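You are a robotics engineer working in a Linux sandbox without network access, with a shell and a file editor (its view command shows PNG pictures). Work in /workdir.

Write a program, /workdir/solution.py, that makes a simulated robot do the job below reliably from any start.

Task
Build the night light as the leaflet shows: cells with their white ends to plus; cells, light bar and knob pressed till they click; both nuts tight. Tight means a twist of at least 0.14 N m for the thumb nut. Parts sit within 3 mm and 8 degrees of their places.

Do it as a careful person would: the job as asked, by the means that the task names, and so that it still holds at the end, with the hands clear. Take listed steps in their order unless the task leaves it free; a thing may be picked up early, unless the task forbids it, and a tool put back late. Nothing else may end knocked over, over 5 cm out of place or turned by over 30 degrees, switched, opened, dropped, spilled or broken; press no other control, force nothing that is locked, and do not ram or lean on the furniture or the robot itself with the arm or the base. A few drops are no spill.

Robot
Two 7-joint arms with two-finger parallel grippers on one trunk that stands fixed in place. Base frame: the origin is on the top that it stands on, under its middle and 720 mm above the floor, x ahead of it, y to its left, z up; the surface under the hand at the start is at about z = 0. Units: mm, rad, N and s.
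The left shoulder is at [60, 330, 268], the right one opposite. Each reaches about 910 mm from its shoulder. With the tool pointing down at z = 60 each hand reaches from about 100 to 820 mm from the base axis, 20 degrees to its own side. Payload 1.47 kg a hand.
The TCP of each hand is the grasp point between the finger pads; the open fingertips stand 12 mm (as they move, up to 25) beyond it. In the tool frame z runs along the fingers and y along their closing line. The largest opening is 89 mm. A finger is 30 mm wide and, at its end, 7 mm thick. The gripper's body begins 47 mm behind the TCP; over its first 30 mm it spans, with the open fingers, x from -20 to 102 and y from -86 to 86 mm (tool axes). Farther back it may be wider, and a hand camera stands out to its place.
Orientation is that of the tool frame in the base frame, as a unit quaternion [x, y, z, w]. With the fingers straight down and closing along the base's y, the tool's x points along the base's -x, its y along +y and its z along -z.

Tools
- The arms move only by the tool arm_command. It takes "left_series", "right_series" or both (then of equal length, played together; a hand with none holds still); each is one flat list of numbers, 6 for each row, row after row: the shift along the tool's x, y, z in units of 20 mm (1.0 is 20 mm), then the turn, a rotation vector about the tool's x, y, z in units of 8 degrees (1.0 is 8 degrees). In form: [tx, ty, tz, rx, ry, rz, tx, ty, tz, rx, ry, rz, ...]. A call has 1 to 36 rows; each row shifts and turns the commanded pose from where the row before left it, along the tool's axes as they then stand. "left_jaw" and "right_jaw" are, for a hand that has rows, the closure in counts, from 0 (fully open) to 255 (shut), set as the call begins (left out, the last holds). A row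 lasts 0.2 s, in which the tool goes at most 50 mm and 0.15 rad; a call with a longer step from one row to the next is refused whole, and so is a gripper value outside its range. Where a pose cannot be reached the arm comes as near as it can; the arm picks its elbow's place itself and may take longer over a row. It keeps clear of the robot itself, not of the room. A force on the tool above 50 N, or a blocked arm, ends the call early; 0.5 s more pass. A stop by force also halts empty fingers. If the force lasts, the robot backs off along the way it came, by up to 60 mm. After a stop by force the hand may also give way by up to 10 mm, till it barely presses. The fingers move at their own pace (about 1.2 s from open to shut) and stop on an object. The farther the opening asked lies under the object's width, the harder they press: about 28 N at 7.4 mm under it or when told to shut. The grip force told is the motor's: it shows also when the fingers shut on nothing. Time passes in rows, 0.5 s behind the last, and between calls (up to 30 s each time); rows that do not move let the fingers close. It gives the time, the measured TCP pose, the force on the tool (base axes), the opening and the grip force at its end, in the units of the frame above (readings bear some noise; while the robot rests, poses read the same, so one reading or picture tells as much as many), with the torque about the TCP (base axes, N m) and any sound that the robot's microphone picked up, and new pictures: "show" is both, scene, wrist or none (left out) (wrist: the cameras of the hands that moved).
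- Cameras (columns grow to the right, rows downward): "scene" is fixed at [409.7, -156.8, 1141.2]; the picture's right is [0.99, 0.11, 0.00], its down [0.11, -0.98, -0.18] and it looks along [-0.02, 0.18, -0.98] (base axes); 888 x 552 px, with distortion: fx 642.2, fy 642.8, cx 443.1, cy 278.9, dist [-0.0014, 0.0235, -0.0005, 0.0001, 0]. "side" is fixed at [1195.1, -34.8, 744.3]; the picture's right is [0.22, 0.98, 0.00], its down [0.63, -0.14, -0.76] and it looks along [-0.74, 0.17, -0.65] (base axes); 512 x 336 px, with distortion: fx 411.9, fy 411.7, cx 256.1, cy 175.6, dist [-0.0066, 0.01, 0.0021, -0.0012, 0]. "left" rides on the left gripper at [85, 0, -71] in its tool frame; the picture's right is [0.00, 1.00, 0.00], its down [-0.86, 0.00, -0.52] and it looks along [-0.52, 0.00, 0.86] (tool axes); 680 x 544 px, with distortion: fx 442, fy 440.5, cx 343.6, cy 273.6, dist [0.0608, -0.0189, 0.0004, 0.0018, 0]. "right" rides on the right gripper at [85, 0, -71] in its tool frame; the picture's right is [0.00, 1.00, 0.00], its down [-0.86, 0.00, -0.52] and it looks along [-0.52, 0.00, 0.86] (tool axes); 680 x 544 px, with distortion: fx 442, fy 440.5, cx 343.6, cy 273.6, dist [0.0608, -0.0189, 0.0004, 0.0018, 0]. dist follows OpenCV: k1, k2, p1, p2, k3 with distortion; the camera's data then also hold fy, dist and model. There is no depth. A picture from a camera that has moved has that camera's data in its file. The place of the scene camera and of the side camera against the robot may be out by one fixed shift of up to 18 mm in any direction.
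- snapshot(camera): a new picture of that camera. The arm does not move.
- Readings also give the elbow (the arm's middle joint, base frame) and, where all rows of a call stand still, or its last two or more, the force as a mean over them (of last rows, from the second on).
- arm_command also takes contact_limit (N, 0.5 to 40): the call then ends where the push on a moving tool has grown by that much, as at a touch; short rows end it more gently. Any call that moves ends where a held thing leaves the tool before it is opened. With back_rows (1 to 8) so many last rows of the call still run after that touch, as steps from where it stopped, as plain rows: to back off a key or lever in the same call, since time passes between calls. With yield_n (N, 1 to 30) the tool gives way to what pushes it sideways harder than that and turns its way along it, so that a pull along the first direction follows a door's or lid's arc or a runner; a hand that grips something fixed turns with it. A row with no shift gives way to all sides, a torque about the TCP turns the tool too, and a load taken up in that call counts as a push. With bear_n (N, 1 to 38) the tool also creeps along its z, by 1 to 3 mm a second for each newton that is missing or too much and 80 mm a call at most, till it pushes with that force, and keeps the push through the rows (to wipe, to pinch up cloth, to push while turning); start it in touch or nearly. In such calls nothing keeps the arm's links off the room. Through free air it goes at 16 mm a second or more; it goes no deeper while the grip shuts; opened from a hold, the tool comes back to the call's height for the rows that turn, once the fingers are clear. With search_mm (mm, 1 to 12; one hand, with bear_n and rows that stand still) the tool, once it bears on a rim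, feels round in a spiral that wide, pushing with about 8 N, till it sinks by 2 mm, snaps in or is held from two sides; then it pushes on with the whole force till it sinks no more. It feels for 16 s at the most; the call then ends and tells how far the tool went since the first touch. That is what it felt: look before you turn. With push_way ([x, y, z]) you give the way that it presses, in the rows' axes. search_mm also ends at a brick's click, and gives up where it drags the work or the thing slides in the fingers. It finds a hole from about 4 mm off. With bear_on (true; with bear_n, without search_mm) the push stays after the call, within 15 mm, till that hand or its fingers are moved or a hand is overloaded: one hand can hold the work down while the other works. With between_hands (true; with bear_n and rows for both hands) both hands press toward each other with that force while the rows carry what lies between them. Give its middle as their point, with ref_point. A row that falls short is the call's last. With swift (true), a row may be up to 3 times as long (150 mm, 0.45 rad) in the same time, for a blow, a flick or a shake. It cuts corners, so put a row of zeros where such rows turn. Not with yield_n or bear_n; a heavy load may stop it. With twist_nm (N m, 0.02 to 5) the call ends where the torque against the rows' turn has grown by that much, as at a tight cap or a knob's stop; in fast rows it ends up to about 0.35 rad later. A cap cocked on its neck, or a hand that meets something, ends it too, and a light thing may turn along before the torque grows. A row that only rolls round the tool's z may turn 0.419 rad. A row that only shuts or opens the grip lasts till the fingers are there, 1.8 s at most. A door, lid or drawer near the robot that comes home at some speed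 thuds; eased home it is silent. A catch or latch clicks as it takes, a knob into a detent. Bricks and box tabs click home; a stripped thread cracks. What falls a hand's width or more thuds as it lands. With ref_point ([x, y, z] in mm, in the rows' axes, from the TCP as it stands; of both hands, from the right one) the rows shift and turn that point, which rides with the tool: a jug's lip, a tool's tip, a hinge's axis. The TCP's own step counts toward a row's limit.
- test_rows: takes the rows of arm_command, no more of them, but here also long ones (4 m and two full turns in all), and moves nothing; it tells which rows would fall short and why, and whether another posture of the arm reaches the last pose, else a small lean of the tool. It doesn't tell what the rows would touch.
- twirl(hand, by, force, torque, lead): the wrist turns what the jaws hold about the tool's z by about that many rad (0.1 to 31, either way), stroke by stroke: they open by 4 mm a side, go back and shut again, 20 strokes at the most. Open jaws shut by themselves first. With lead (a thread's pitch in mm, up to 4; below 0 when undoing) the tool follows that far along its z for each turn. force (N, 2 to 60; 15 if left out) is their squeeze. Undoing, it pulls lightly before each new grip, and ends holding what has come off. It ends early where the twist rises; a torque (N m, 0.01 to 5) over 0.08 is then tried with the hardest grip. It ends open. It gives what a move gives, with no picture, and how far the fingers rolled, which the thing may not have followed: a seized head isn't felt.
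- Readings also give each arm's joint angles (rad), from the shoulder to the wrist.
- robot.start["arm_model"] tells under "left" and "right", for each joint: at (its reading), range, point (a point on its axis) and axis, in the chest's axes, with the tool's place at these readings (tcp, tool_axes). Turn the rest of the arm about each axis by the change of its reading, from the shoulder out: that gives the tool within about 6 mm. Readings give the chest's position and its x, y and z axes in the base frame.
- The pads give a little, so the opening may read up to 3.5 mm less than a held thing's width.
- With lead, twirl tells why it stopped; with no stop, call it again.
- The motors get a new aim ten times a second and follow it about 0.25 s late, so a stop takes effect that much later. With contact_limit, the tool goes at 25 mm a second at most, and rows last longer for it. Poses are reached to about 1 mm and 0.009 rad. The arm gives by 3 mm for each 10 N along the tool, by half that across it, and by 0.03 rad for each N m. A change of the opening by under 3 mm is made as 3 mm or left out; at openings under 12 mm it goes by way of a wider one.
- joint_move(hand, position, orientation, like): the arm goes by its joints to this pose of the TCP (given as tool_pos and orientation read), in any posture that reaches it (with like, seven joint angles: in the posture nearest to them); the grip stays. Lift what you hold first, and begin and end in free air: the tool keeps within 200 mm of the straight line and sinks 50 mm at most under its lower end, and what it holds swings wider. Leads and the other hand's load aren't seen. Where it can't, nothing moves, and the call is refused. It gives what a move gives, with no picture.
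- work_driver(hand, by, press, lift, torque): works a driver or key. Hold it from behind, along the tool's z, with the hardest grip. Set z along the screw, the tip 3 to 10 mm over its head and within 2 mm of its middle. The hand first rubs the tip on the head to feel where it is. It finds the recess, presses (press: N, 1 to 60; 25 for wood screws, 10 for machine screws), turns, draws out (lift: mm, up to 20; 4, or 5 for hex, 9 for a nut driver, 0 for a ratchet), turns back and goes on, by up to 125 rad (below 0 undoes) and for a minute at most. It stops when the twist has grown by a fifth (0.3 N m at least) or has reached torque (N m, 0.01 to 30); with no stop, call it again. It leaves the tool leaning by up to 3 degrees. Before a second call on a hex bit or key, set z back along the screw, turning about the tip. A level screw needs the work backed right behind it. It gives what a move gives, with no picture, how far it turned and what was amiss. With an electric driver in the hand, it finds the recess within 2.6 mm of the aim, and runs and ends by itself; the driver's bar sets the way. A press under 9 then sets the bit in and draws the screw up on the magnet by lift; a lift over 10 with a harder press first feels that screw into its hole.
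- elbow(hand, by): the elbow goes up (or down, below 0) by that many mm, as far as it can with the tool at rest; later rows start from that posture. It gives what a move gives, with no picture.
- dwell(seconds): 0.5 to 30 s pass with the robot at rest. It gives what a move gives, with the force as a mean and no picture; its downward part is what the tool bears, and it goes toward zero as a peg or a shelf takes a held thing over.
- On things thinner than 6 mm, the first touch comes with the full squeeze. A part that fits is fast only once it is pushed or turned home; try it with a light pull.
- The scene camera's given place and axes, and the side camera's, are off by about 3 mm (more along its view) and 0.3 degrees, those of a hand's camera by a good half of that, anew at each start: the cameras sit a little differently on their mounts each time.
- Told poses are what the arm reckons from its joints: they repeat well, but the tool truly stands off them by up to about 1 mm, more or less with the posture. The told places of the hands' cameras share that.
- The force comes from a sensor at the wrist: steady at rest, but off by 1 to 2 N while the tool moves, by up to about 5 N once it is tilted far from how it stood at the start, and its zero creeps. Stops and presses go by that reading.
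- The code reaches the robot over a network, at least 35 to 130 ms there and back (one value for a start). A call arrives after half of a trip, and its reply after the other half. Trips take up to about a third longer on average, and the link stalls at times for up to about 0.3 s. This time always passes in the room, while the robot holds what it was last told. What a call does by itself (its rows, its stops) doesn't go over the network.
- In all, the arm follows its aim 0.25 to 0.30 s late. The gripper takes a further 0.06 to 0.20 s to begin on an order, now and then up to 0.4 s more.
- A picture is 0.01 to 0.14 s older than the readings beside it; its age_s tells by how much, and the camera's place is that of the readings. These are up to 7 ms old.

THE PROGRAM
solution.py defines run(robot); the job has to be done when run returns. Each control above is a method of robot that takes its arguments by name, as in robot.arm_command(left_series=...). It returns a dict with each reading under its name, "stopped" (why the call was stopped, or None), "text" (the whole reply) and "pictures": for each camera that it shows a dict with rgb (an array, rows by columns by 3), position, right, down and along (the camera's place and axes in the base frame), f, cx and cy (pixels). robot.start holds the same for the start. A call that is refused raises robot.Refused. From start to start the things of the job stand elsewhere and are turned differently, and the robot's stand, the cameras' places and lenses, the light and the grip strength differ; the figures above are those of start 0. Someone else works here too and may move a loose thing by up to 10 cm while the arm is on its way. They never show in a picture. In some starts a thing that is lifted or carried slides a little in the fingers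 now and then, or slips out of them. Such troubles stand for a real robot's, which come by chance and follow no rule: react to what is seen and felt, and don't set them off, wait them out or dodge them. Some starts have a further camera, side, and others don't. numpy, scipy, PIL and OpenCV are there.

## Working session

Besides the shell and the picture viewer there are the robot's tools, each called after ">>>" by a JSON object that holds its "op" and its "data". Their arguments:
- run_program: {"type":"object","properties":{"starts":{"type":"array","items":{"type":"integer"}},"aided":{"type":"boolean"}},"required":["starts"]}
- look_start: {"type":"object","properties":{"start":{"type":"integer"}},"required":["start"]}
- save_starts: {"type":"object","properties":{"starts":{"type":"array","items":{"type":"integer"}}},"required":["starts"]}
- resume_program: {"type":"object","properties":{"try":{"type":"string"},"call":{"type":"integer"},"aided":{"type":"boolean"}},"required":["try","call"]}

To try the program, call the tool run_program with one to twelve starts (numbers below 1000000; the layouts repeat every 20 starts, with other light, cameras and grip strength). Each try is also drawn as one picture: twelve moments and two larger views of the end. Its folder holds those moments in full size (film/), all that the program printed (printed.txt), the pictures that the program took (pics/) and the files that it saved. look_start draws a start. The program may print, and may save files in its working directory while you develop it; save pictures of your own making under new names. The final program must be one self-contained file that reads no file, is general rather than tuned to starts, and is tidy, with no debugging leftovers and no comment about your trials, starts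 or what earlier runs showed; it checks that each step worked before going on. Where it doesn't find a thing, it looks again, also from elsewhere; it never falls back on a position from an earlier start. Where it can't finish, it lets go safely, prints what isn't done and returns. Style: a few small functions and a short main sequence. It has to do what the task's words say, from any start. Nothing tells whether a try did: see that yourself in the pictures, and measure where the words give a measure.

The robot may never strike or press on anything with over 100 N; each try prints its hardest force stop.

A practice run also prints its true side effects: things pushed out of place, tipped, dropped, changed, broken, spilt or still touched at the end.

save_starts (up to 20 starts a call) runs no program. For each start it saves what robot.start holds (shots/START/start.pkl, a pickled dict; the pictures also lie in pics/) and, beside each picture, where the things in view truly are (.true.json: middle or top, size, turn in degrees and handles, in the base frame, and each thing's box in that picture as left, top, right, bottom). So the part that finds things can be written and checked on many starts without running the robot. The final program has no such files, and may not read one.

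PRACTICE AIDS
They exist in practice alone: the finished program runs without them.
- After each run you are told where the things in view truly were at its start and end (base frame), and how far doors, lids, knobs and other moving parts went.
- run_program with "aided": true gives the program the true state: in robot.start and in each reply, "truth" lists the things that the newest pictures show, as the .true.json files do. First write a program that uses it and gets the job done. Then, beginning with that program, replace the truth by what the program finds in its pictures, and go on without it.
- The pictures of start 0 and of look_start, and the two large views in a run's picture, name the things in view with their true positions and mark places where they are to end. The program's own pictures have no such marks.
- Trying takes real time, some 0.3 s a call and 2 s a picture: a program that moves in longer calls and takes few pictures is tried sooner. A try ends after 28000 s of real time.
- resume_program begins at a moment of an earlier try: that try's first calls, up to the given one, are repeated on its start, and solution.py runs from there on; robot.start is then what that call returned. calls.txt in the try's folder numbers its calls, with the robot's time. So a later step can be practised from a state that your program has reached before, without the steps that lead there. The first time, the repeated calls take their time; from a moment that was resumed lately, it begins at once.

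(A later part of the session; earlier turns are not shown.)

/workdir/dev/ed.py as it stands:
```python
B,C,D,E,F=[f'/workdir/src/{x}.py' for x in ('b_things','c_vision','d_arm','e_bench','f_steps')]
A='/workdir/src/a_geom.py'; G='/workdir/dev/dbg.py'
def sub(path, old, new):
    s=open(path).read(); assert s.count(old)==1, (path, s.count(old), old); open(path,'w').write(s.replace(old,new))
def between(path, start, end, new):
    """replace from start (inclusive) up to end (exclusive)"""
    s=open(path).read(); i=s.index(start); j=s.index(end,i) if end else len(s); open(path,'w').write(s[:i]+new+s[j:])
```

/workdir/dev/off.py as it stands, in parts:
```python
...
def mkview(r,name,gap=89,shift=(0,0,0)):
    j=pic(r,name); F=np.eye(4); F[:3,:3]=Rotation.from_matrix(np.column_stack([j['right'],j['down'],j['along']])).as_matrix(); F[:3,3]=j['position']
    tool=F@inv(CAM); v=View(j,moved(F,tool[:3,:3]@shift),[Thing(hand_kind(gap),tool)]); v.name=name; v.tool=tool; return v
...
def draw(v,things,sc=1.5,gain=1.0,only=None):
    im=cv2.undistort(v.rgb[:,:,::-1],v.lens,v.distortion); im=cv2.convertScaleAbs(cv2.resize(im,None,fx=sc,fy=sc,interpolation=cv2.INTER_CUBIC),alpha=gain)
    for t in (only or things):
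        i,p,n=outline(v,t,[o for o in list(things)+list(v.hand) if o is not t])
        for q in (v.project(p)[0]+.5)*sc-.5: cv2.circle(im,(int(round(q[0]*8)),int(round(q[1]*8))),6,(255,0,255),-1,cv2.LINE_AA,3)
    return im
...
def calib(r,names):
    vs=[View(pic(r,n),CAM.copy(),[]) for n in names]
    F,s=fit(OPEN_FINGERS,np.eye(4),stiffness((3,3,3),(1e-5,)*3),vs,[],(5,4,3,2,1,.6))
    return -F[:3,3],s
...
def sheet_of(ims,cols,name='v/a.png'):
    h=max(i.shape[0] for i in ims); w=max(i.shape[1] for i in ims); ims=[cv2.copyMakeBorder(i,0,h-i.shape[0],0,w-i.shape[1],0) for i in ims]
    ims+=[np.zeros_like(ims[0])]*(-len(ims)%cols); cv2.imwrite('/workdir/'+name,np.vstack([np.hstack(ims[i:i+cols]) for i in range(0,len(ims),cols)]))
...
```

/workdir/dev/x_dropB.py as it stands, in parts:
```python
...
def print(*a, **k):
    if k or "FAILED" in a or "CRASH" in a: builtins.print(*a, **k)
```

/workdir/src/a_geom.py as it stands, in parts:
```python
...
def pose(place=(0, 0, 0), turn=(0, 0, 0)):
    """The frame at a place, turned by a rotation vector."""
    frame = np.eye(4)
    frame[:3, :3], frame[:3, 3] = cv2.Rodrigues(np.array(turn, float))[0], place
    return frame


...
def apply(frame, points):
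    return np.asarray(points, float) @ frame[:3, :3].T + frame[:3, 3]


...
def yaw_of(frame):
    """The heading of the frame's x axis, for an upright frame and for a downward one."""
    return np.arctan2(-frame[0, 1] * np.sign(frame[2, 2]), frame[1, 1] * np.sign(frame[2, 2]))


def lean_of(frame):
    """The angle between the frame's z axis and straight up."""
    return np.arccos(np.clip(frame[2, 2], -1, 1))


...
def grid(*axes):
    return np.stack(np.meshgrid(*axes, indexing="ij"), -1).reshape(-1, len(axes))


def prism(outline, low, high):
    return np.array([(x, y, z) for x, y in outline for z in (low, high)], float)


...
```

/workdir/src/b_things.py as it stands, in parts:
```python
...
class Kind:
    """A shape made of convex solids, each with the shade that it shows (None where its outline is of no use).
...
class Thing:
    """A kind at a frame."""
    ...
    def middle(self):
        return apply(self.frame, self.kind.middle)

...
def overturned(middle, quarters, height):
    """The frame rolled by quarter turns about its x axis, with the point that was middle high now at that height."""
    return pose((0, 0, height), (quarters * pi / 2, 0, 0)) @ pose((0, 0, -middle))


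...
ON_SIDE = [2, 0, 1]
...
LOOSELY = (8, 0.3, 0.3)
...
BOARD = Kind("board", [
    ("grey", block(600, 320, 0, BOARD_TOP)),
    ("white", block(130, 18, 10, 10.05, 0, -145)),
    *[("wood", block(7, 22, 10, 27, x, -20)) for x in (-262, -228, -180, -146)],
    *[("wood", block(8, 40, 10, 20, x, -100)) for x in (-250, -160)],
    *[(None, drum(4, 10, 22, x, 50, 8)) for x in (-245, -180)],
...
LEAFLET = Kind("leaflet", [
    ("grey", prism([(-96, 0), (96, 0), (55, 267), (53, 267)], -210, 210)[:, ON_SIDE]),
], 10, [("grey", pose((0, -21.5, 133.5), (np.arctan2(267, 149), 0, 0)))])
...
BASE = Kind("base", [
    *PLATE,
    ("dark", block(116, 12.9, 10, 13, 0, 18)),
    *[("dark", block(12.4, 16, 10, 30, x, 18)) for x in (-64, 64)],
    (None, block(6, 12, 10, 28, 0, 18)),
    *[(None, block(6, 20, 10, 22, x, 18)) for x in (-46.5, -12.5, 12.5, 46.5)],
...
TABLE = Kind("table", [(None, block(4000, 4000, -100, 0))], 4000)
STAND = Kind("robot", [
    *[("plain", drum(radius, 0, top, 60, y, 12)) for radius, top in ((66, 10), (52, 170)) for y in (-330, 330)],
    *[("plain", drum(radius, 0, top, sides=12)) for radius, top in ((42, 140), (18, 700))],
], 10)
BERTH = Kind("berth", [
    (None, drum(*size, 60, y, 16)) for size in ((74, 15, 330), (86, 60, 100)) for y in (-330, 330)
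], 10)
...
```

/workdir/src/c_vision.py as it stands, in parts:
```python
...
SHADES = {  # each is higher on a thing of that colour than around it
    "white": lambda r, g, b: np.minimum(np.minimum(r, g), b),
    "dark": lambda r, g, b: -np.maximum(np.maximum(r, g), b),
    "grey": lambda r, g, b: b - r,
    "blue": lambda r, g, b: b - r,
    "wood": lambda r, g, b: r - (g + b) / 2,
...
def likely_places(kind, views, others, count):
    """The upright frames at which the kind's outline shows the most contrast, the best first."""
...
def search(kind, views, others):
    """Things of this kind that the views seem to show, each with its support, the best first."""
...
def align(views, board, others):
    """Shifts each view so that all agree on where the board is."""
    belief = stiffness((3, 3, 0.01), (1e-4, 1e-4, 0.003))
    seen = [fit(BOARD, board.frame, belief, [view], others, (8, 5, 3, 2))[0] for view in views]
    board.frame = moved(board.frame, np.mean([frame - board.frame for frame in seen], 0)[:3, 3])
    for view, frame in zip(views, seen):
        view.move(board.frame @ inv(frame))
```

View /workdir/v/a.png

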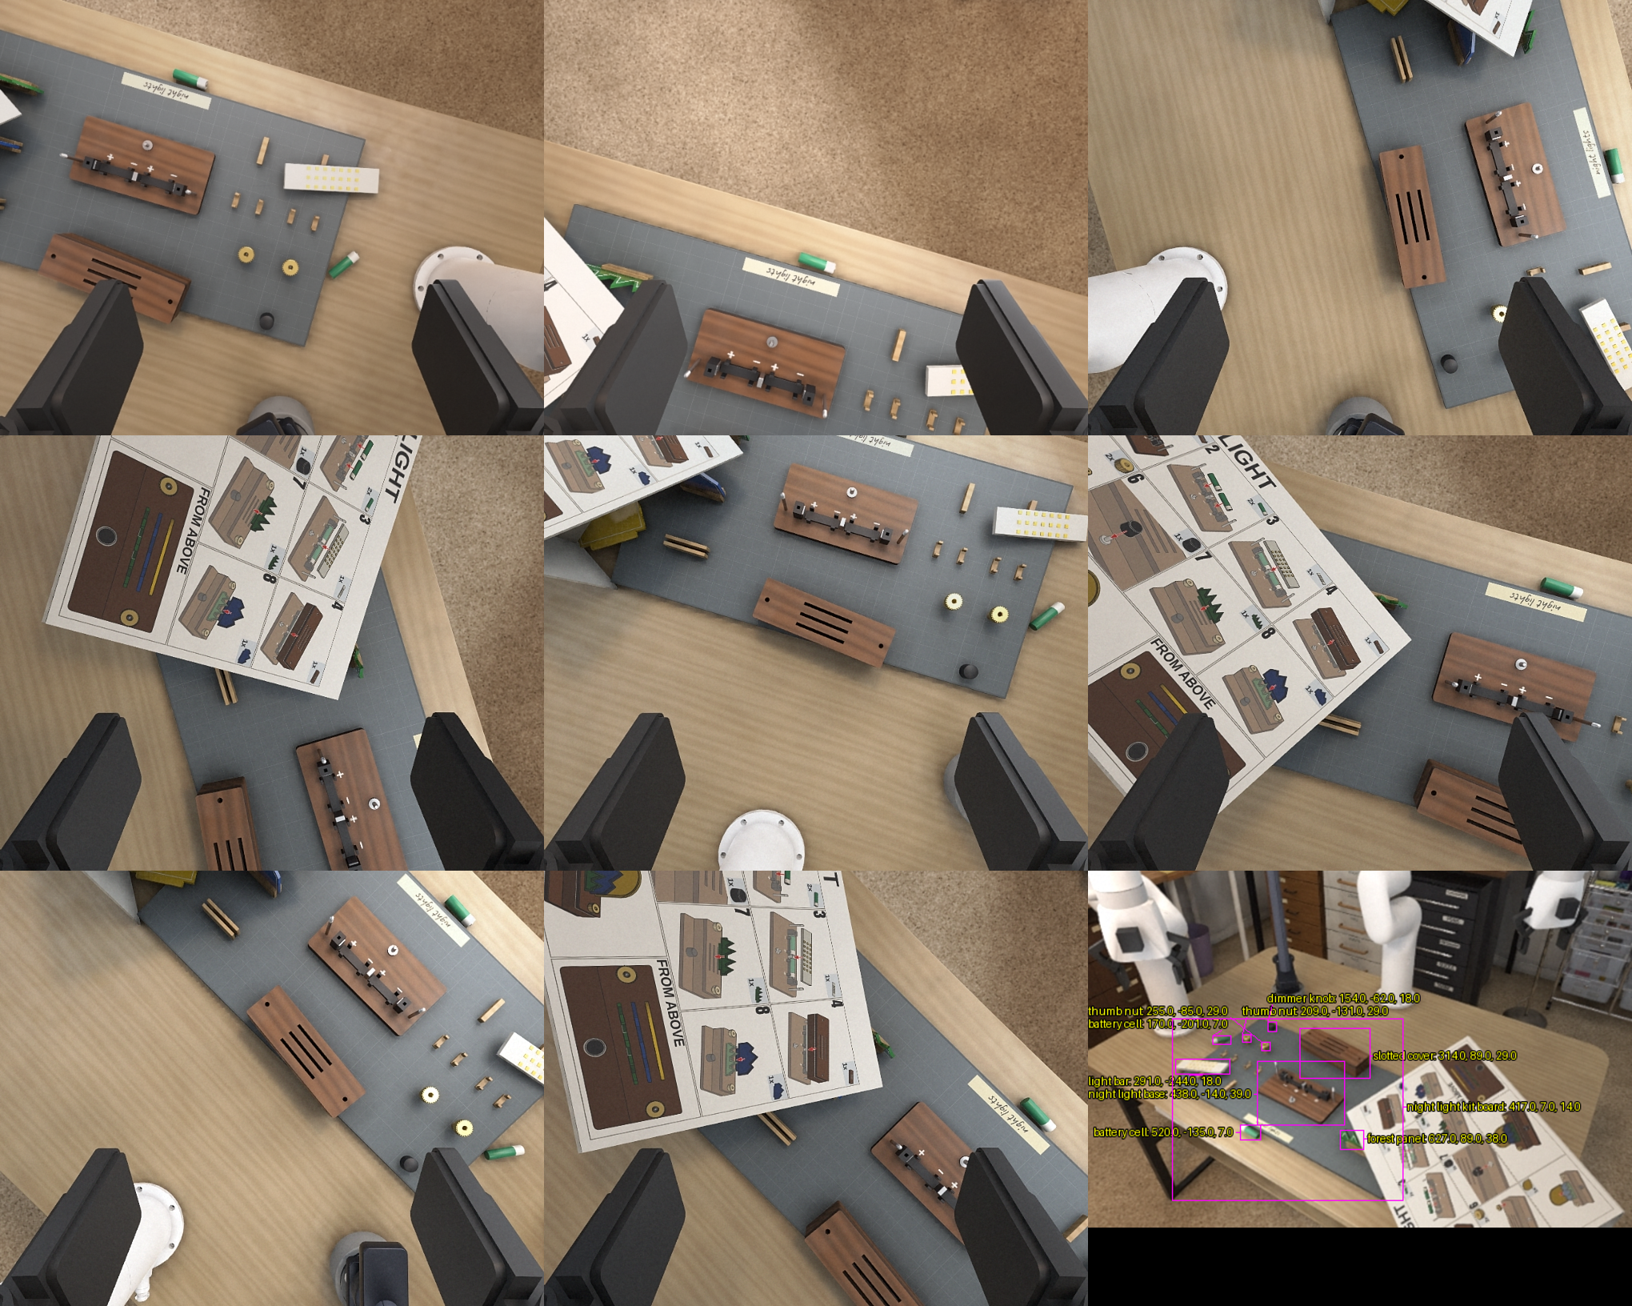

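View /workdir/v/b.png

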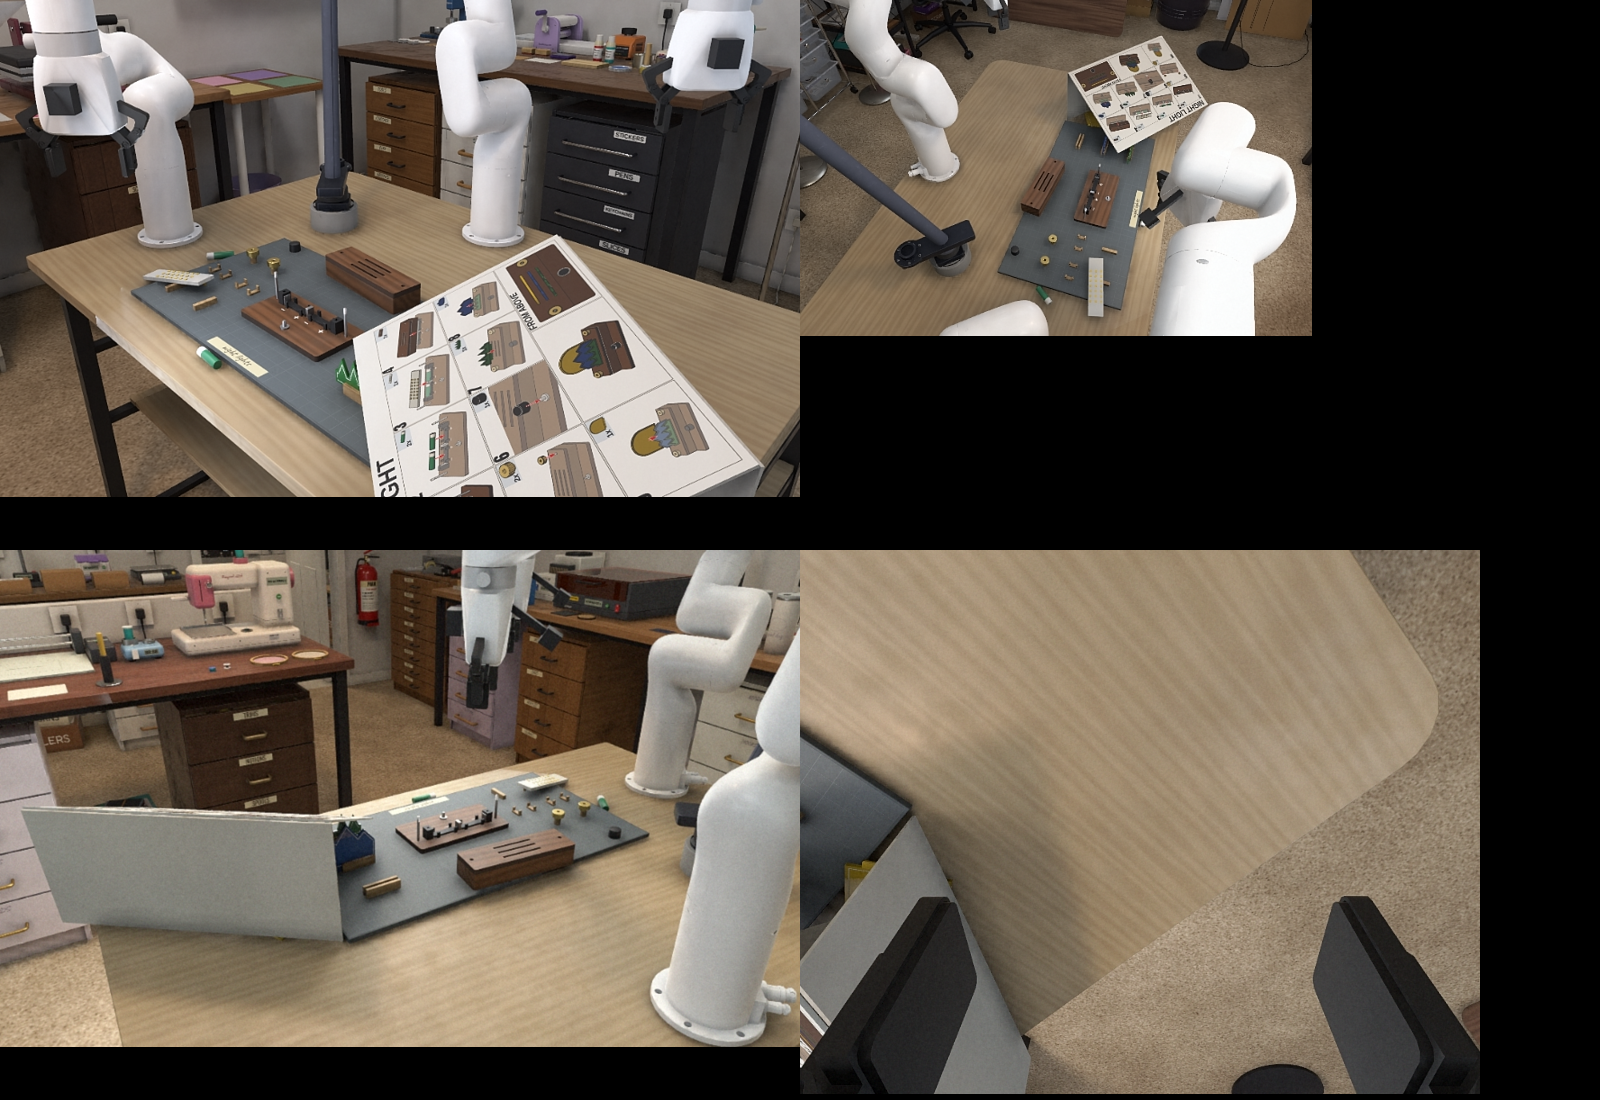

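```bash
cd /workdir/dev; cat > l0.py <<'EOF'
from off import *
r='033_start200'
def views_of(r,names):
    cal={c:calib(r,[n for n in names if c in n][:2])[0] for c in ('left','right')}
    return [mkview(r,n,shift=cal[n[4:]]) for n in names]
def fr(t): return f"{t.middle.round()} yaw {np.degrees(yaw_of(t.frame)):.0f} lean {np.degrees(lean_of(t.frame)):.0f}"
if __name__=='__main__':
    views=views_of(r,['009_right','011_right','016_left','018_left'])
    fx=[Thing(TABLE),Thing(STAND),Thing(BERTH)]
    board,s=search(BOARD,views,fx)[0]; print('board',s,fr(board)); align(views,board,fx); th=[*fx,board]
    for k in (LEAFLET,BASE):
        f=search(k,views,th)
        for t,s in f[:4]: print(k.name,round(s,2),fr(t))
        th.append(f[0][0])
    sheet_of([draw(v,th[3:],1.0) for v in views],2)
EOF
python l0.py; grep -h "search leaflet" ../runs/029_*/log.txt ../runs/020_*/log.txt | cut -c1-120
```

```text
board 0.4136781699586816 [420.   7.  14.] yaw 45 lean 0
leaflet 0.0 [529.  78. 143.] yaw 60 lean 0
leaflet 0.0 [340. -59. 144.] yaw 7 lean 0
leaflet 0.0 [791. 150. 134.] yaw 142 lean 0
leaflet 0.0 [ 389. -120.  143.] yaw 30 lean 0
base 0.16 [797. 291.  29.] yaw 128 lean 0
base 0.16 [764. 318.  29.] yaw -103 lean 0
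base 0.15 [760. 266.  29.] yaw -53 lean 0
base 0.11 [ 222. -210.   39.] yaw 127 lean 0
#15 29s search leaflet 0.61 [256.3 276.3 133.6] yaw 42.2 lean 0.0 | d [1.3 -0.7 0.6] yaw 42 tilt 0
#15 26s search leaflet 0.59 [271.7 297.1 133.6] yaw 45.6 lean 0.0 | d [0.7 0.1 0.6] yaw 46 tilt 0
#14 26s search leaflet 0.74 [197.2 67.5 133.8] yaw 87.8 lean 0.0 | d [1.2 0.5 0.8] yaw 88 tilt 0
#14 27s search leaflet 0.64 [204.7 33.4 133.6] yaw 87.4 lean 0.0 | d [0.7 0.4 0.6] yaw 87 tilt 0
#16 28s search leaflet 0.55 [214.7 235.4 133.5] yaw 46.4 lean 0.0 | d [1.7 1.4 0.5] yaw 47 tilt 0
#15 28s search leaflet 0.64 [204.6 47.4 133.7] yaw 89.2 lean 0.0 | d [0.6 0.4 0.7] yaw 89 tilt 0
#15 28s search leaflet 0.60 [216.8 235.0 133.6] yaw 51.2 lean 0.0 | d [-1.2 -1.0 0.6] yaw 51 tilt 0
#15 28s search leaflet 0.58 [294.3 316.0 133.5] yaw 50.9 lean 0.0 | d [0.3 0.0 0.5] yaw 51 tilt 0
#28 47s search leaflet 0.49 [218.5 234.8 133.8] yaw 46.0 lean 0.0 | d [0.5 -0.2 0.8] yaw 46 tilt 0
#16 30s search leaflet 0.63 [279.5 297.3 133.6] yaw 45.9 lean 0.0 | d [0.5 -0.7 0.6] yaw 46 tilt 0
#15 26s search leaflet 0.54 [273.7 295.6 133.6] yaw 42.2 lean 0.0 | d [1.7 0.6 0.6] yaw 42 tilt 0
#16 26s search leaflet 0.76 [166.1 8.0 133.5] yaw 92.5 lean 0.0 | d [0.1 1.0 0.5] yaw 92 tilt 0
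#15 27s search leaflet 0.69 [173.3 -12.0 133.6] yaw 93.9 lean 0.0 | d [1.3 -0.0 0.6] yaw 94 tilt 0
#15 27s search leaflet 0.70 [257.5 278.3 133.7] yaw 44.1 lean 0.0 | d [0.5 0.3 0.7] yaw 44 tilt 0
#17 31s search leaflet 0.59 [254.3 277.5 133.6] yaw 42.2 lean 0.0 | d [-0.7 0.5 0.6] yaw 42 tilt 0
#15 28s search leaflet 0.65 [271.9 297.1 133.6] yaw 45.7 lean 0.0 | d [0.9 0.1 0.6] yaw 46 tilt 0
#14 27s search leaflet 0.60 [182.7 -30.3 133.7] yaw 94.0 lean 0.0 | d [1.7 0.7 0.7] yaw 94 tilt 0
#15 26s search leaflet 0.57 [177.4 -36.7 133.6] yaw 88.4 lean 0.0 | d [1.4 0.3 0.6] yaw 89 tilt 0
#14 24s search leaflet 0.62 [172.5 6.1 133.5] yaw 92.4 lean 0.0 | d [1.5 1.1 0.5] yaw 92 tilt 0
#14 24s search leaflet 0.51 [213.2 233.2 133.6] yaw 46.6 lean 0.0 | d [0.2 -0.8 0.6] yaw 47 tilt 0
#14 29s search leaflet 0.67 [197.1 58.8 133.7] yaw 91.4 lean 0.0 | d [2.1 0.8 0.7] yaw 91 tilt 0
#16 29s search leaflet 0.52 [218.7 235.2 133.6] yaw 45.7 lean 0.0 | d [0.7 0.2 0.6] yaw 46 tilt 0
#14 28s search leaflet 0.68 [192.2 42.7 133.7] yaw 86.5 lean 0.0 | d [2.2 -0.3 0.7] yaw 86 tilt 0
```

View /workdir/v/a.png

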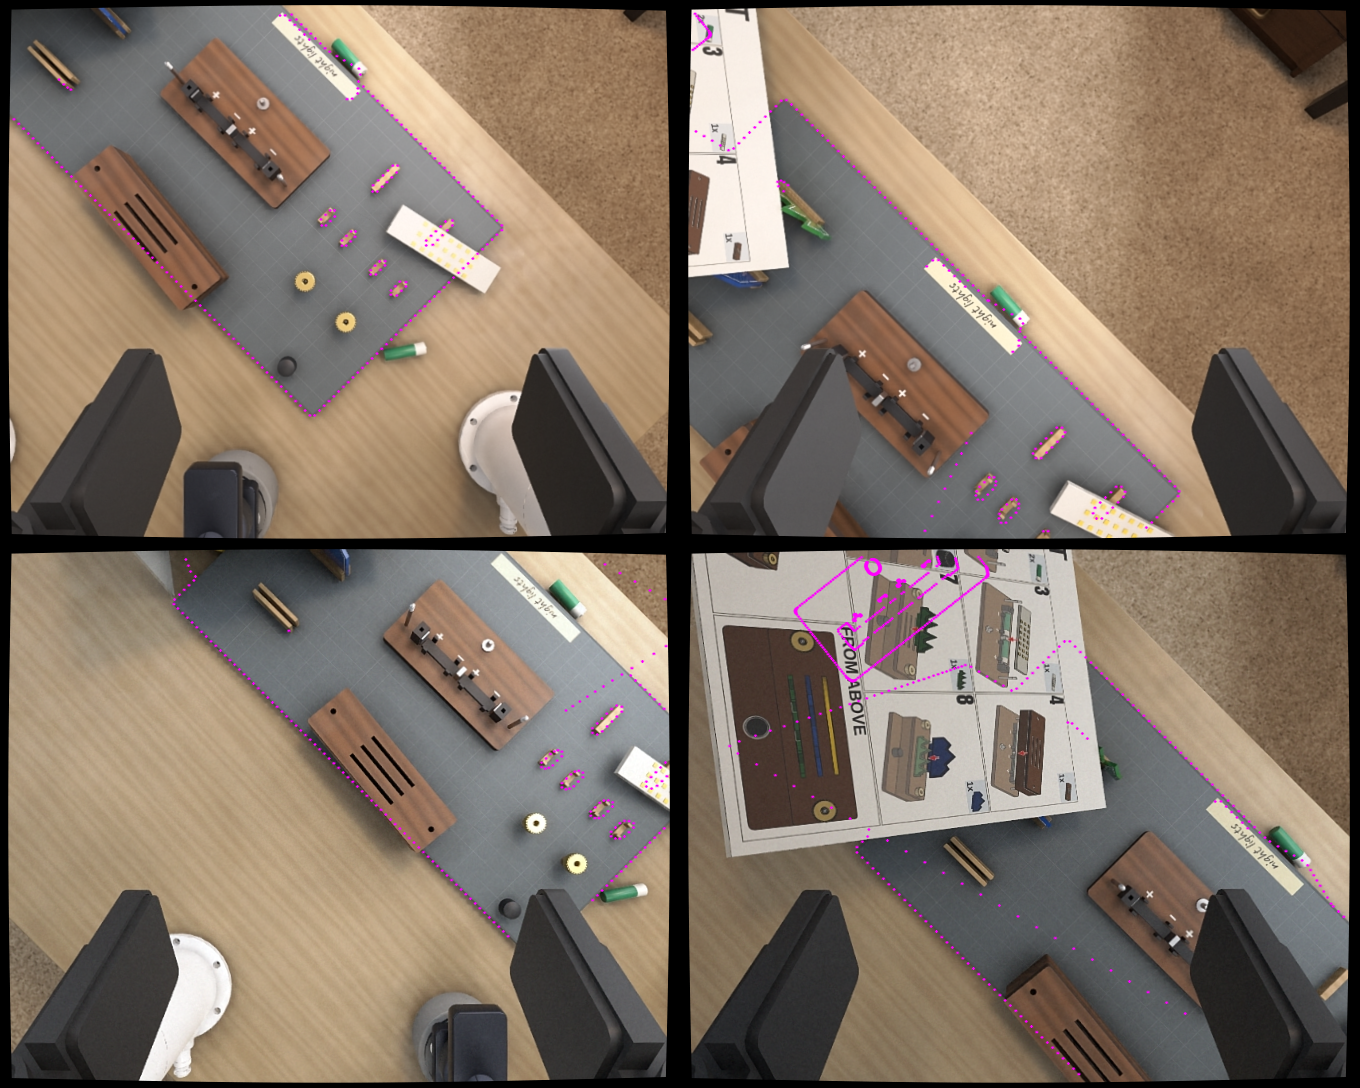

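```bash
cd /workdir; PYTHONPATH=dev python - <<'EOF'
from ed import *
between(B,'LEAFLET = Kind(','PLATE = [','''WEDGE = prism([(-96, 0), (96, 0), (55, 267), (53, 267)], -210, 210)[:, ON_SIDE]
WEDGE_FACE = pose((0, -21.5, 133.5), (np.arctan2(267, 149), 0, 0))
ON_BACK = overturned(133.5, -1, 96)
LEAFLET = Kind("leaflet", [("grey", WEDGE)], 10, [("grey", WEDGE_FACE)])
FALLEN_LEAFLET = Kind("leaflet", [("white", apply(ON_BACK, WEDGE))], 10, [("white", ON_BACK @ WEDGE_FACE)], play=LOOSELY)

''')
EOF
cd dev; cat > l1.py <<'EOF'
from l0 import *
import sys
for names in (['009_right','011_right','016_left','018_left'],['062_right','065_right','071_left','073_left'],['030_right','032_right','037_left','040_left'],['045_right','048_right','053_left','056_left']):
    views=views_of(r,names)
    fx=[Thing(TABLE),Thing(STAND),Thing(BERTH)]
    board,s=search(BOARD,views,fx)[0]; print('board',s,fr(board)); align(views,board,fx); th=[*fx,board]
    print([ (p[:3,3].round(),round(np.degrees(yaw_of(p)))) for p in likely_places(FALLEN_LEAFLET,views,th,4)])
    for k in (FALLEN_LEAFLET,BASE):
        f=search(k,views,th)
        for t,s in f[:3]: print(k.name,round(s,2),fr(t))
        th.append(f[0][0])
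    if '009' in names[0]: sheet_of([draw(v,th[3:],1.0) for v in views],2)
EOF
python l1.py
```

```text
board 0.4136781699586816 [420.   7.  14.] yaw 45 lean 0
[(array([ 400., -120.,    0.]), -135), (array([750., 240.,   0.]), -173), (array([ 370., -160.,    0.]), -135), (array([590., 250.,   0.]), -68)]
leaflet 0.19 [ 399. -112.  109.] yaw -136 lean 3
leaflet 0.07 [659. 310.  95.] yaw 97 lean 1
leaflet 0.06 [585. 257. 104.] yaw -67 lean 4
base 0.17 [712. 301.  29.] yaw 147 lean 0
base 0.14 [708. 260.  29.] yaw -103 lean 0
base 0.11 [666. 270.  29.] yaw -172 lean 0
board 0.43077907859189385 [420.   7.  14.] yaw 45 lean 0
[(array([ 400., -120.,    0.]), -135), (array([ 370., -160.,    0.]), -135), (array([440., -80.,   0.]), -135), (array([580., -30.,   0.]), 45)]
leaflet 0.2 [ 399. -112.  109.] yaw -136 lean 2
leaflet 0.17 [581. -29. 107.] yaw 45 lean 1
leaflet 0.0 [ 370. -161.  105.] yaw -134 lean 0
base 0.2 [641. 291.  29.] yaw 101 lean 0
base 0.15 [745. 221.  29.] yaw 14 lean 0
base 0.15 [751. 350.  29.] yaw 19 lean 0
board 0.5712341736511459 [420.   7.  14.] yaw 45 lean 0
[(array([640., 320.,   0.]), -83), (array([730., 250.,   0.]), -173), (array([ 410., -130.,    0.]), -135), (array([660., 210.,   0.]), -83)]
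leaflet 0.32 [641. 321. 104.] yaw -83 lean 7
leaflet 0.12 [620. -30.  95.] yaw 60 lean 1
leaflet 0.0 [729. 259.  92.] yaw -173 lean 9
base 0.78 [441. -15.  39.] yaw 45 lean 0
base 0.29 [417. -39.  39.] yaw 45 lean 0
base 0.28 [465.  10.  39.] yaw 45 lean 0
board 0.32318495987622653 [420.   7.  14.] yaw 45 lean 0
[(array([730., 240.,   0.]), -165), (array([440., -80.,   0.]), -135), (array([500.,  50.,   0.]), 45), (array([770., 140.,   0.]), 7)]
leaflet 0.14 [500.  50. 107.] yaw 45 lean 1
leaflet 0.0 [731. 243.  96.] yaw -165 lean 2
leaflet 0.0 [440. -80. 105.] yaw -134 lean 0
base 0.16 [739. 232.  29.] yaw 9 lean 0
base 0.15 [734. 256.  29.] yaw -14 lean 0
base 0.14 [785. 316.  29.] yaw -165 lean 0
```

View /workdir/v/a.png

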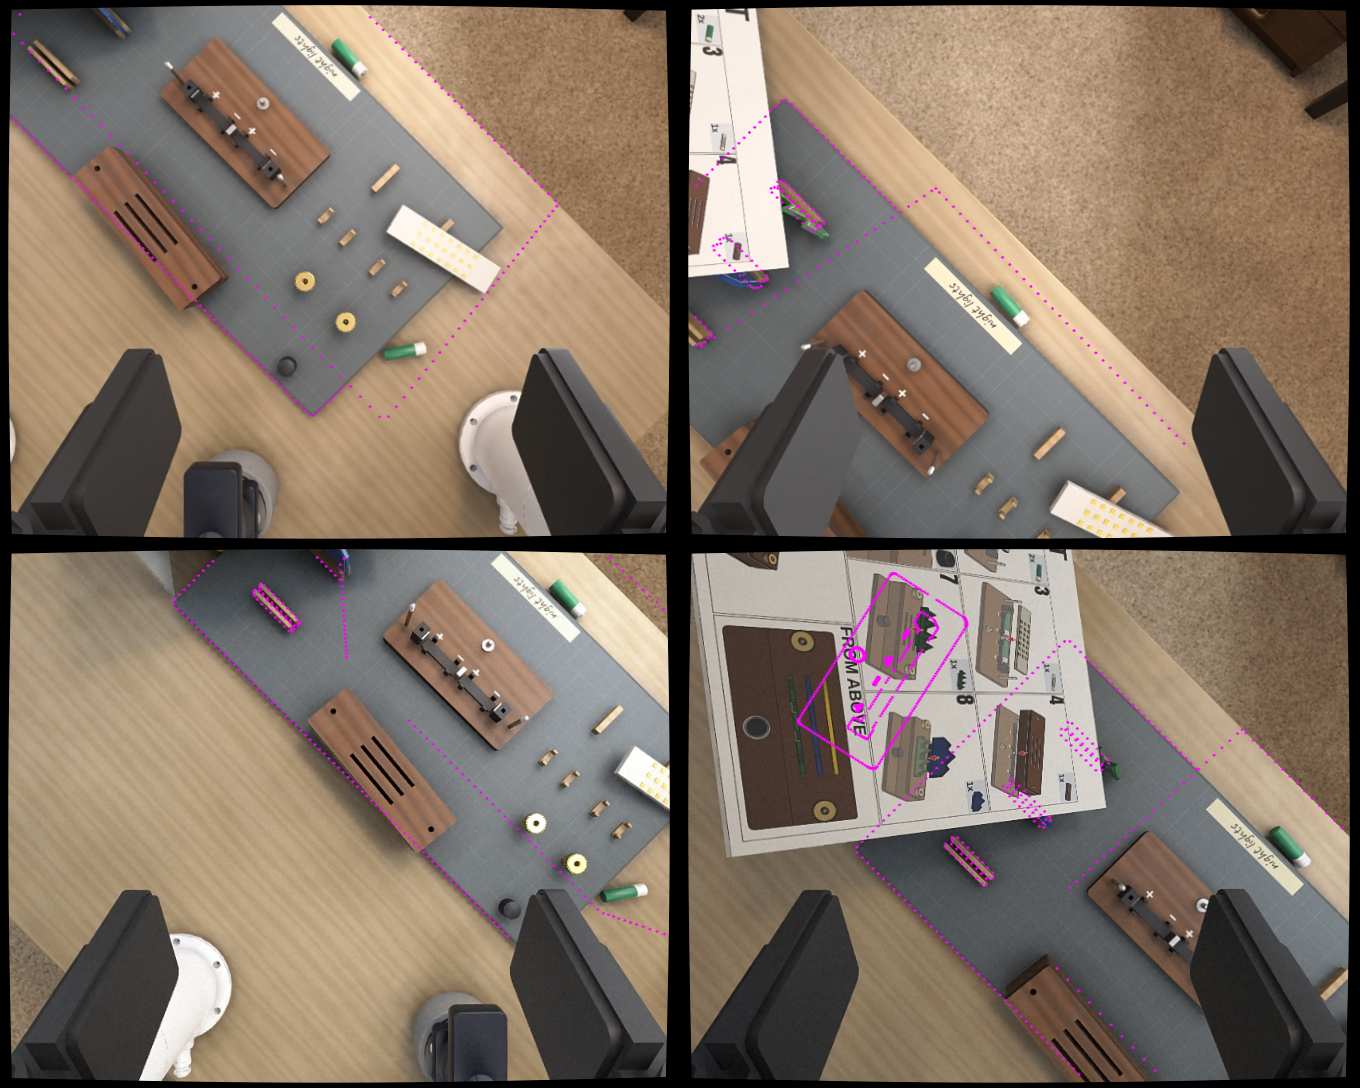

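```bash
cd /workdir; PYTHONPATH=dev python - <<'EOF'
from ed import *
between(B,'WEDGE = prism(','PLATE = [','''EASEL = [prism(outline, -210, 210)[:, ON_SIDE] for outline in (
    [(-96, 0), (-91, 0), (55, 267), (53, 267)], grid((-96, 96), (0, 4)))]
EASEL_FACE = pose((0, -21.5, 133.5), (np.arctan2(267, 149), 0, 0))
ON_BACK = overturned(133.5, -1, 96) @ pose(turn=(0.15, 0, 0))
LEAFLET = Kind("leaflet", [("grey", np.vstack(EASEL))], 10, [("grey", EASEL_FACE)])
FALLEN_LEAFLET = Kind("leaflet", [(shade, apply(ON_BACK, plate)) for shade, plate in zip(("white", "grey"), EASEL)], 10,
                      [("white", ON_BACK @ EASEL_FACE)], play=LOOSELY)

''')
EOF
cd dev; python l1.py
```

```text
board 0.4136781699586816 [420.   7.  14.] yaw 45 lean 0
[(array([760., 230.,   0.]), -173), (array([ 350., -170.,    0.]), -143), (array([490., -50.,   0.]), -135), (array([ 400., -120.,    0.]), -143)]
leaflet 0.28 [ 246. -222.  113.] yaw -136 lean 1
leaflet 0.19 [486. -45. 107.] yaw -135 lean 1
leaflet 0.16 [757. 233.  96.] yaw -172 lean 3
base 0.8 [441. -15.  39.] yaw 45 lean 0
base 0.27 [428. -28.  39.] yaw 45 lean 0
base 0.26 [406. -50.  39.] yaw 45 lean 0
board 0.43077907859189385 [420.   7.  14.] yaw 45 lean 0
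[(array([480., -50.,   0.]), -135), (array([ 350., -170.,    0.]), -143), (array([ 390., -140.,    0.]), -143), (array([450., -90.,   0.]), -135)]
leaflet 0.15 [480. -48. 109.] yaw -137 lean 5
leaflet 0.15 [ 344. -162.  106.] yaw -141 lean 2
leaflet 0.14 [ 391. -130.  115.] yaw -141 lean 2
base 0.16 [771. 313.  29.] yaw 133 lean 0
base 0.15 [685. 299.  29.] yaw 98 lean 0
base 0.15 [745. 221.  29.] yaw 14 lean 0
board 0.5712341736511459 [420.   7.  14.] yaw 45 lean 0
[(array([740., 260.,   0.]), -165), (array([500., -40.,   0.]), -135), (array([450., -90.,   0.]), -135), (array([710., 350.,   0.]), -165)]
leaflet 0.37 [646. 332.  97.] yaw 104 lean 2
leaflet 0.25 [493. -43. 107.] yaw -135 lean 2
leaflet 0.23 [441. -95. 114.] yaw -135 lean 1
base 0.78 [441. -15.  39.] yaw 45 lean 0
base 0.29 [417. -39.  39.] yaw 45 lean 0
base 0.28 [465.  10.  39.] yaw 45 lean 0
board 0.32318495987622653 [420.   7.  14.] yaw 45 lean 0
[(array([ 390., -100.,    0.]), -135), (array([730., 260.,   0.]), -165), (array([690., 100.,   0.]), 82), (array([650., 320.,   0.]), 105)]
leaflet 0.75 [737. 255.  91.] yaw -169 lean 6
leaflet 0.32 [657. 320.  96.] yaw 104 lean 1
leaflet 0.22 [690.  97. 108.] yaw 86 lean 3
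base 0.81 [440. -15.  39.] yaw 45 lean 0
base 0.27 [465.   9.  39.] yaw 45 lean 0
base 0.26 [416. -39.  39.] yaw 45 lean 0
```

View /workdir/v/a.png

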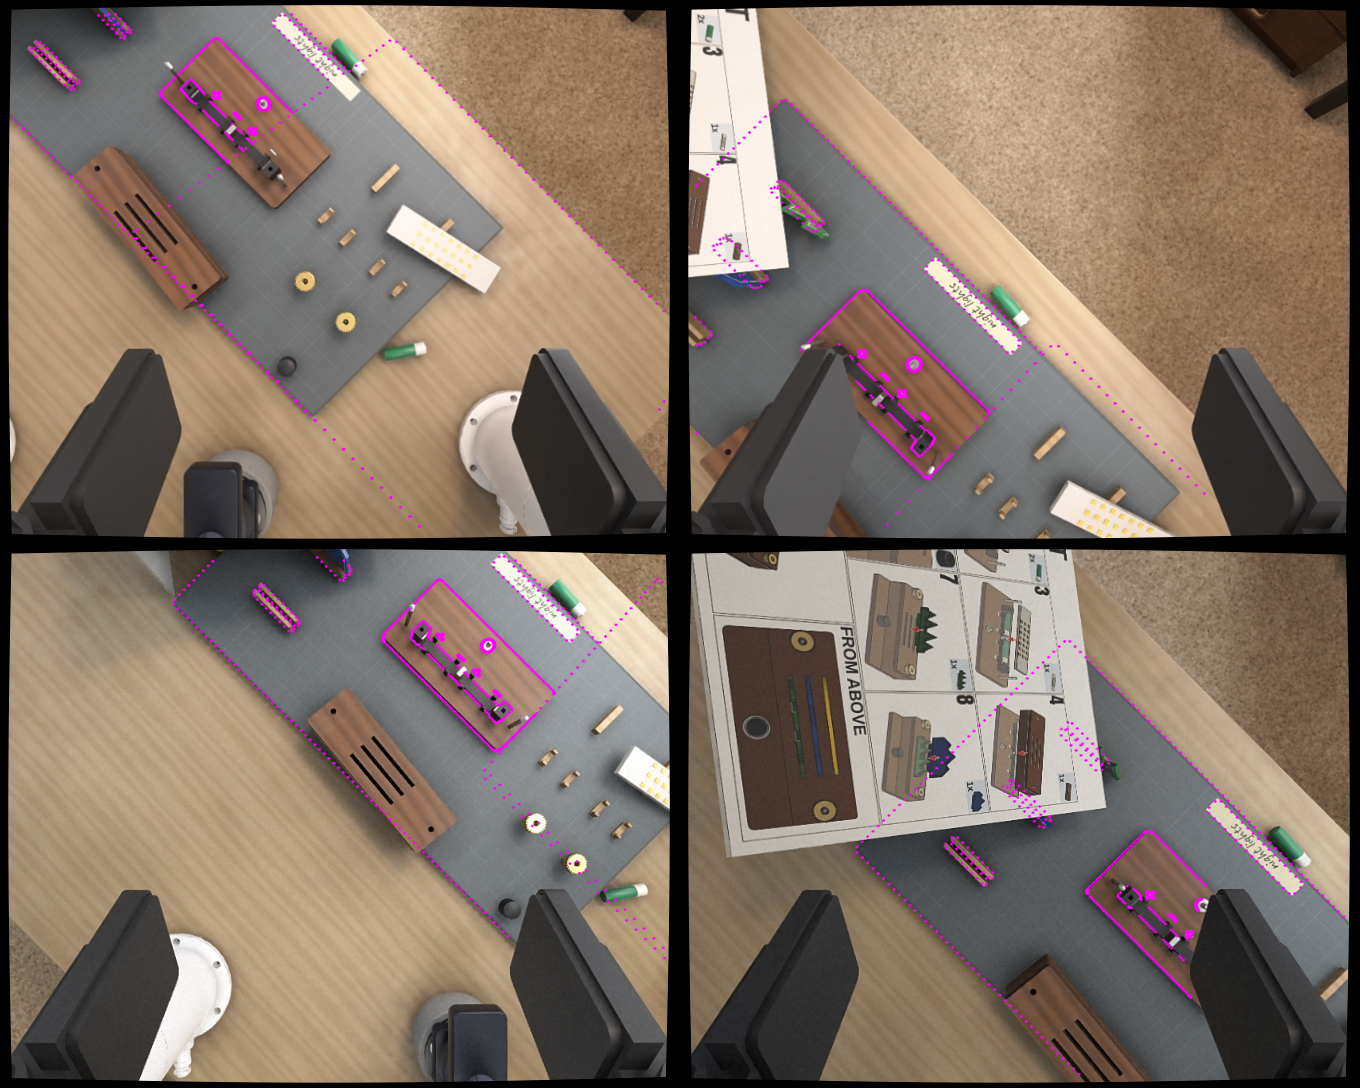

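```bash
cd /workdir/dev; cat > l2.py <<'EOF'
from l0 import *
import sys
sets=(['009_right','011_right','016_left','018_left'],['062_right','065_right','071_left','073_left'],['030_right','032_right','037_left','040_left'],['045_right','048_right','053_left','056_left'])
sets=(*sets,sets[1]+sets[2]+sets[3])
fx=[Thing(TABLE),Thing(STAND),Thing(BERTH)]
V=[]
for names in sets:
    views=views_of(r,names); board,s=search(BOARD,views,fx)[0]; align(views,board,fx); V.append((views,[*fx,board])); print('board',round(s,2))
def closed(im,k): return cv2.morphologyEx(im,cv2.MORPH_CLOSE,np.ones((k,k)))
for name,f in dict(b2=lambda r,g,b:2*b-r, closed=lambda r,g,b:closed(2*b-r,9), hi=lambda r,g,b:np.maximum(closed(2*b-r,9),np.percentile(2*b-r,75))).items():
  SHADES[name]=f
  for roll in (0.15,0.25):
    OB=overturned(133.5, -1, 96) @ pose(turn=(roll, 0, 0))
    K=Kind("leaflet", [(shade, apply(OB, plate)) for shade, plate in zip((name, None), EASEL)], 10, [(name, OB @ EASEL_FACE)], play=LOOSELY)
    print('==',name,roll)
    for views,th in V:
        print('   ',' | '.join(f'{s:.2f} {fr(t)}' for t,s in search(K,views,th)[:3]))
EOF
python l2.py
```

```text
board 0.41
board 0.43
board 0.57
board 0.32
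board 0.42
== b2 0.15
    0.32 [ 246. -222.  117.] yaw -136 lean 1 | 0.13 [375. -69. 108.] yaw 38 lean 4 | 0.12 [ 460. -115.  107.] yaw -172 lean 0
    0.33 [ 246. -222.  114.] yaw -136 lean 1 | 0.27 [483. -46. 108.] yaw -135 lean 3 | 0.13 [374. -69. 108.] yaw 39 lean 3
    0.36 [ 255. -225.  107.] yaw -135 lean 1 | 0.32 [498. -38. 105.] yaw -135 lean 3 | 0.12 [426. -96. 104.] yaw -142 lean 1
    0.23 [387. -89. 108.] yaw -137 lean 3 | 0.16 [413. -11. 112.] yaw -149 lean 3 | 0.13 [525.  30. 106.] yaw 82 lean 0
    0.88 [736. 257.  91.] yaw -169 lean 5 | 0.19 [ 252. -225.  110.] yaw -135 lean 2 | 0.19 [437. -93. 110.] yaw -135 lean 2
== b2 0.25
    0.32 [ 242. -219.  100.] yaw -136 lean 5 | 0.29 [393. -53. 110.] yaw 45 lean 5 | 0.27 [362. -83. 111.] yaw 45 lean 5
    0.29 [393. -53. 110.] yaw 45 lean 5 | 0.16 [ 316. -123.   94.] yaw 39 lean 1 | 0.14 [447. -35. 111.] yaw 53 lean 1
    0.28 [495. -34. 106.] yaw -135 lean 0 | 0.26 [460.   7. 106.] yaw -135 lean 3 | 0.12 [424.  -6.  94.] yaw -143 lean 3
    0.26 [362. -82. 110.] yaw 44 lean 5 | 0.20 [414. -34. 106.] yaw 45 lean 4 | 0.12 [501. -29. 107.] yaw 9 lean 3
    0.22 [474.  24. 107.] yaw 45 lean 3 | 0.11 [ 315. -127.   97.] yaw 39 lean 1 | 0.10 [448. -25. 106.] yaw 60 lean 0
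== closed 0.15
    0.08 [373. -74. 106.] yaw 38 lean 3 | 0.07 [445. -34. 106.] yaw 60 lean 4 | 0.05 [ 503. -104.  105.] yaw -166 lean 4
    0.10 [ 343. -163.  109.] yaw -142 lean 4 | 0.09 [374. -74. 106.] yaw 37 lean 4 | 0.07 [421. -64. 109.] yaw 23 lean 4
    0.27 [735. 258.  95.] yaw -167 lean 6 | 0.18 [573. 230. 106.] yaw -169 lean 2 | 0.18 [487.   1.  95.] yaw 45 lean 4
    0.23 [380. -89. 109.] yaw -135 lean 2 | 0.13 [414. -14. 109.] yaw -148 lean 3 | 0.06 [ 316. -117.  101.] yaw 31 lean 5
    0.87 [736. 257.  91.] yaw -169 lean 5 | 0.12 [615. 317. 101.] yaw -86 lean 3 | 0.09 [414. -14. 112.] yaw -148 lean 2
== closed 0.25
    0.23 [392. -52. 108.] yaw 45 lean 5 | 0.07 [451. -25. 106.] yaw 57 lean 7 | 0.07 [ 405. -109.  102.] yaw -175 lean 3
    0.24 [393. -53. 110.] yaw 45 lean 5 | 0.07 [356. -88. 106.] yaw 38 lean 0 | 0.05 [ 316. -127.  106.] yaw 38 lean 1
    0.76 [735. 263.  85.] yaw -169 lean 13 | 0.22 [462.   8. 112.] yaw -135 lean 0 | 0.07 [401. -82. 108.] yaw -179 lean 4
    0.19 [480.  27. 104.] yaw 45 lean 3 | 0.06 [403. -58. 107.] yaw 15 lean 1 | 0.06 [447. -83.  99.] yaw -151 lean 4
    0.07 [604. 149. 102.] yaw 24 lean 6 | 0.05 [412. -58. 107.] yaw 16 lean 4 | 0.05 [ 400. -115.  108.] yaw -172 lean 4
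== hi 0.15
    0.45 [741. 340.  96.] yaw -173 lean 2 | 0.40 [678. 311.  96.] yaw 97 lean 1 | 0.36 [762. 175.  96.] yaw 7 lean 0
    0.22 [617. 263.  94.] yaw -68 lean 1 | 0.20 [563. 155. 112.] yaw 13 lean 4 | 0.11 [717. 355.  96.] yaw -165 lean 1
    0.37 [735. 263.  96.] yaw -168 lean 1 | 0.35 [645. 333.  96.] yaw 104 lean 1 | 0.15 [483.   6. 107.] yaw 45 lean 0
    0.89 [737. 256.  90.] yaw -169 lean 6 | 0.23 [657. 320.  97.] yaw 104 lean 1 | 0.13 [561. 159. 110.] yaw 13 lean 5
    0.87 [736. 257.  91.] yaw -169 lean 5 | 0.07 [565. 155. 113.] yaw 13 lean 4 | 0.07 [718. 355.  96.] yaw -166 lean 1
== hi 0.25
    0.64 [756. 222.  98.] yaw -173 lean 1 | 0.47 [741. 343.  96.] yaw -173 lean 1 | 0.32 [654. 312.  93.] yaw -90 lean 22
    0.16 [357. -89. 113.] yaw -135 lean 1 | 0.13 [740. 233.  97.] yaw -173 lean 2 | 0.08 [539. 161. 106.] yaw 11 lean 3
    0.54 [653. 329.  95.] yaw 104 lean 2 | 0.43 [735. 273.  96.] yaw -168 lean 2 | 0.19 [463.   7. 108.] yaw -135 lean 3
    0.88 [735. 262.  80.] yaw -169 lean 12 | 0.37 [746. 254.  94.] yaw -171 lean 11 | 0.27 [713. 358.  98.] yaw -170 lean 9
    0.87 [735. 263.  79.] yaw -169 lean 11 | 0.41 [711. 360. 104.] yaw -167 lean 9 | 0.09 [733. 232.  98.] yaw -172 lean 2
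```

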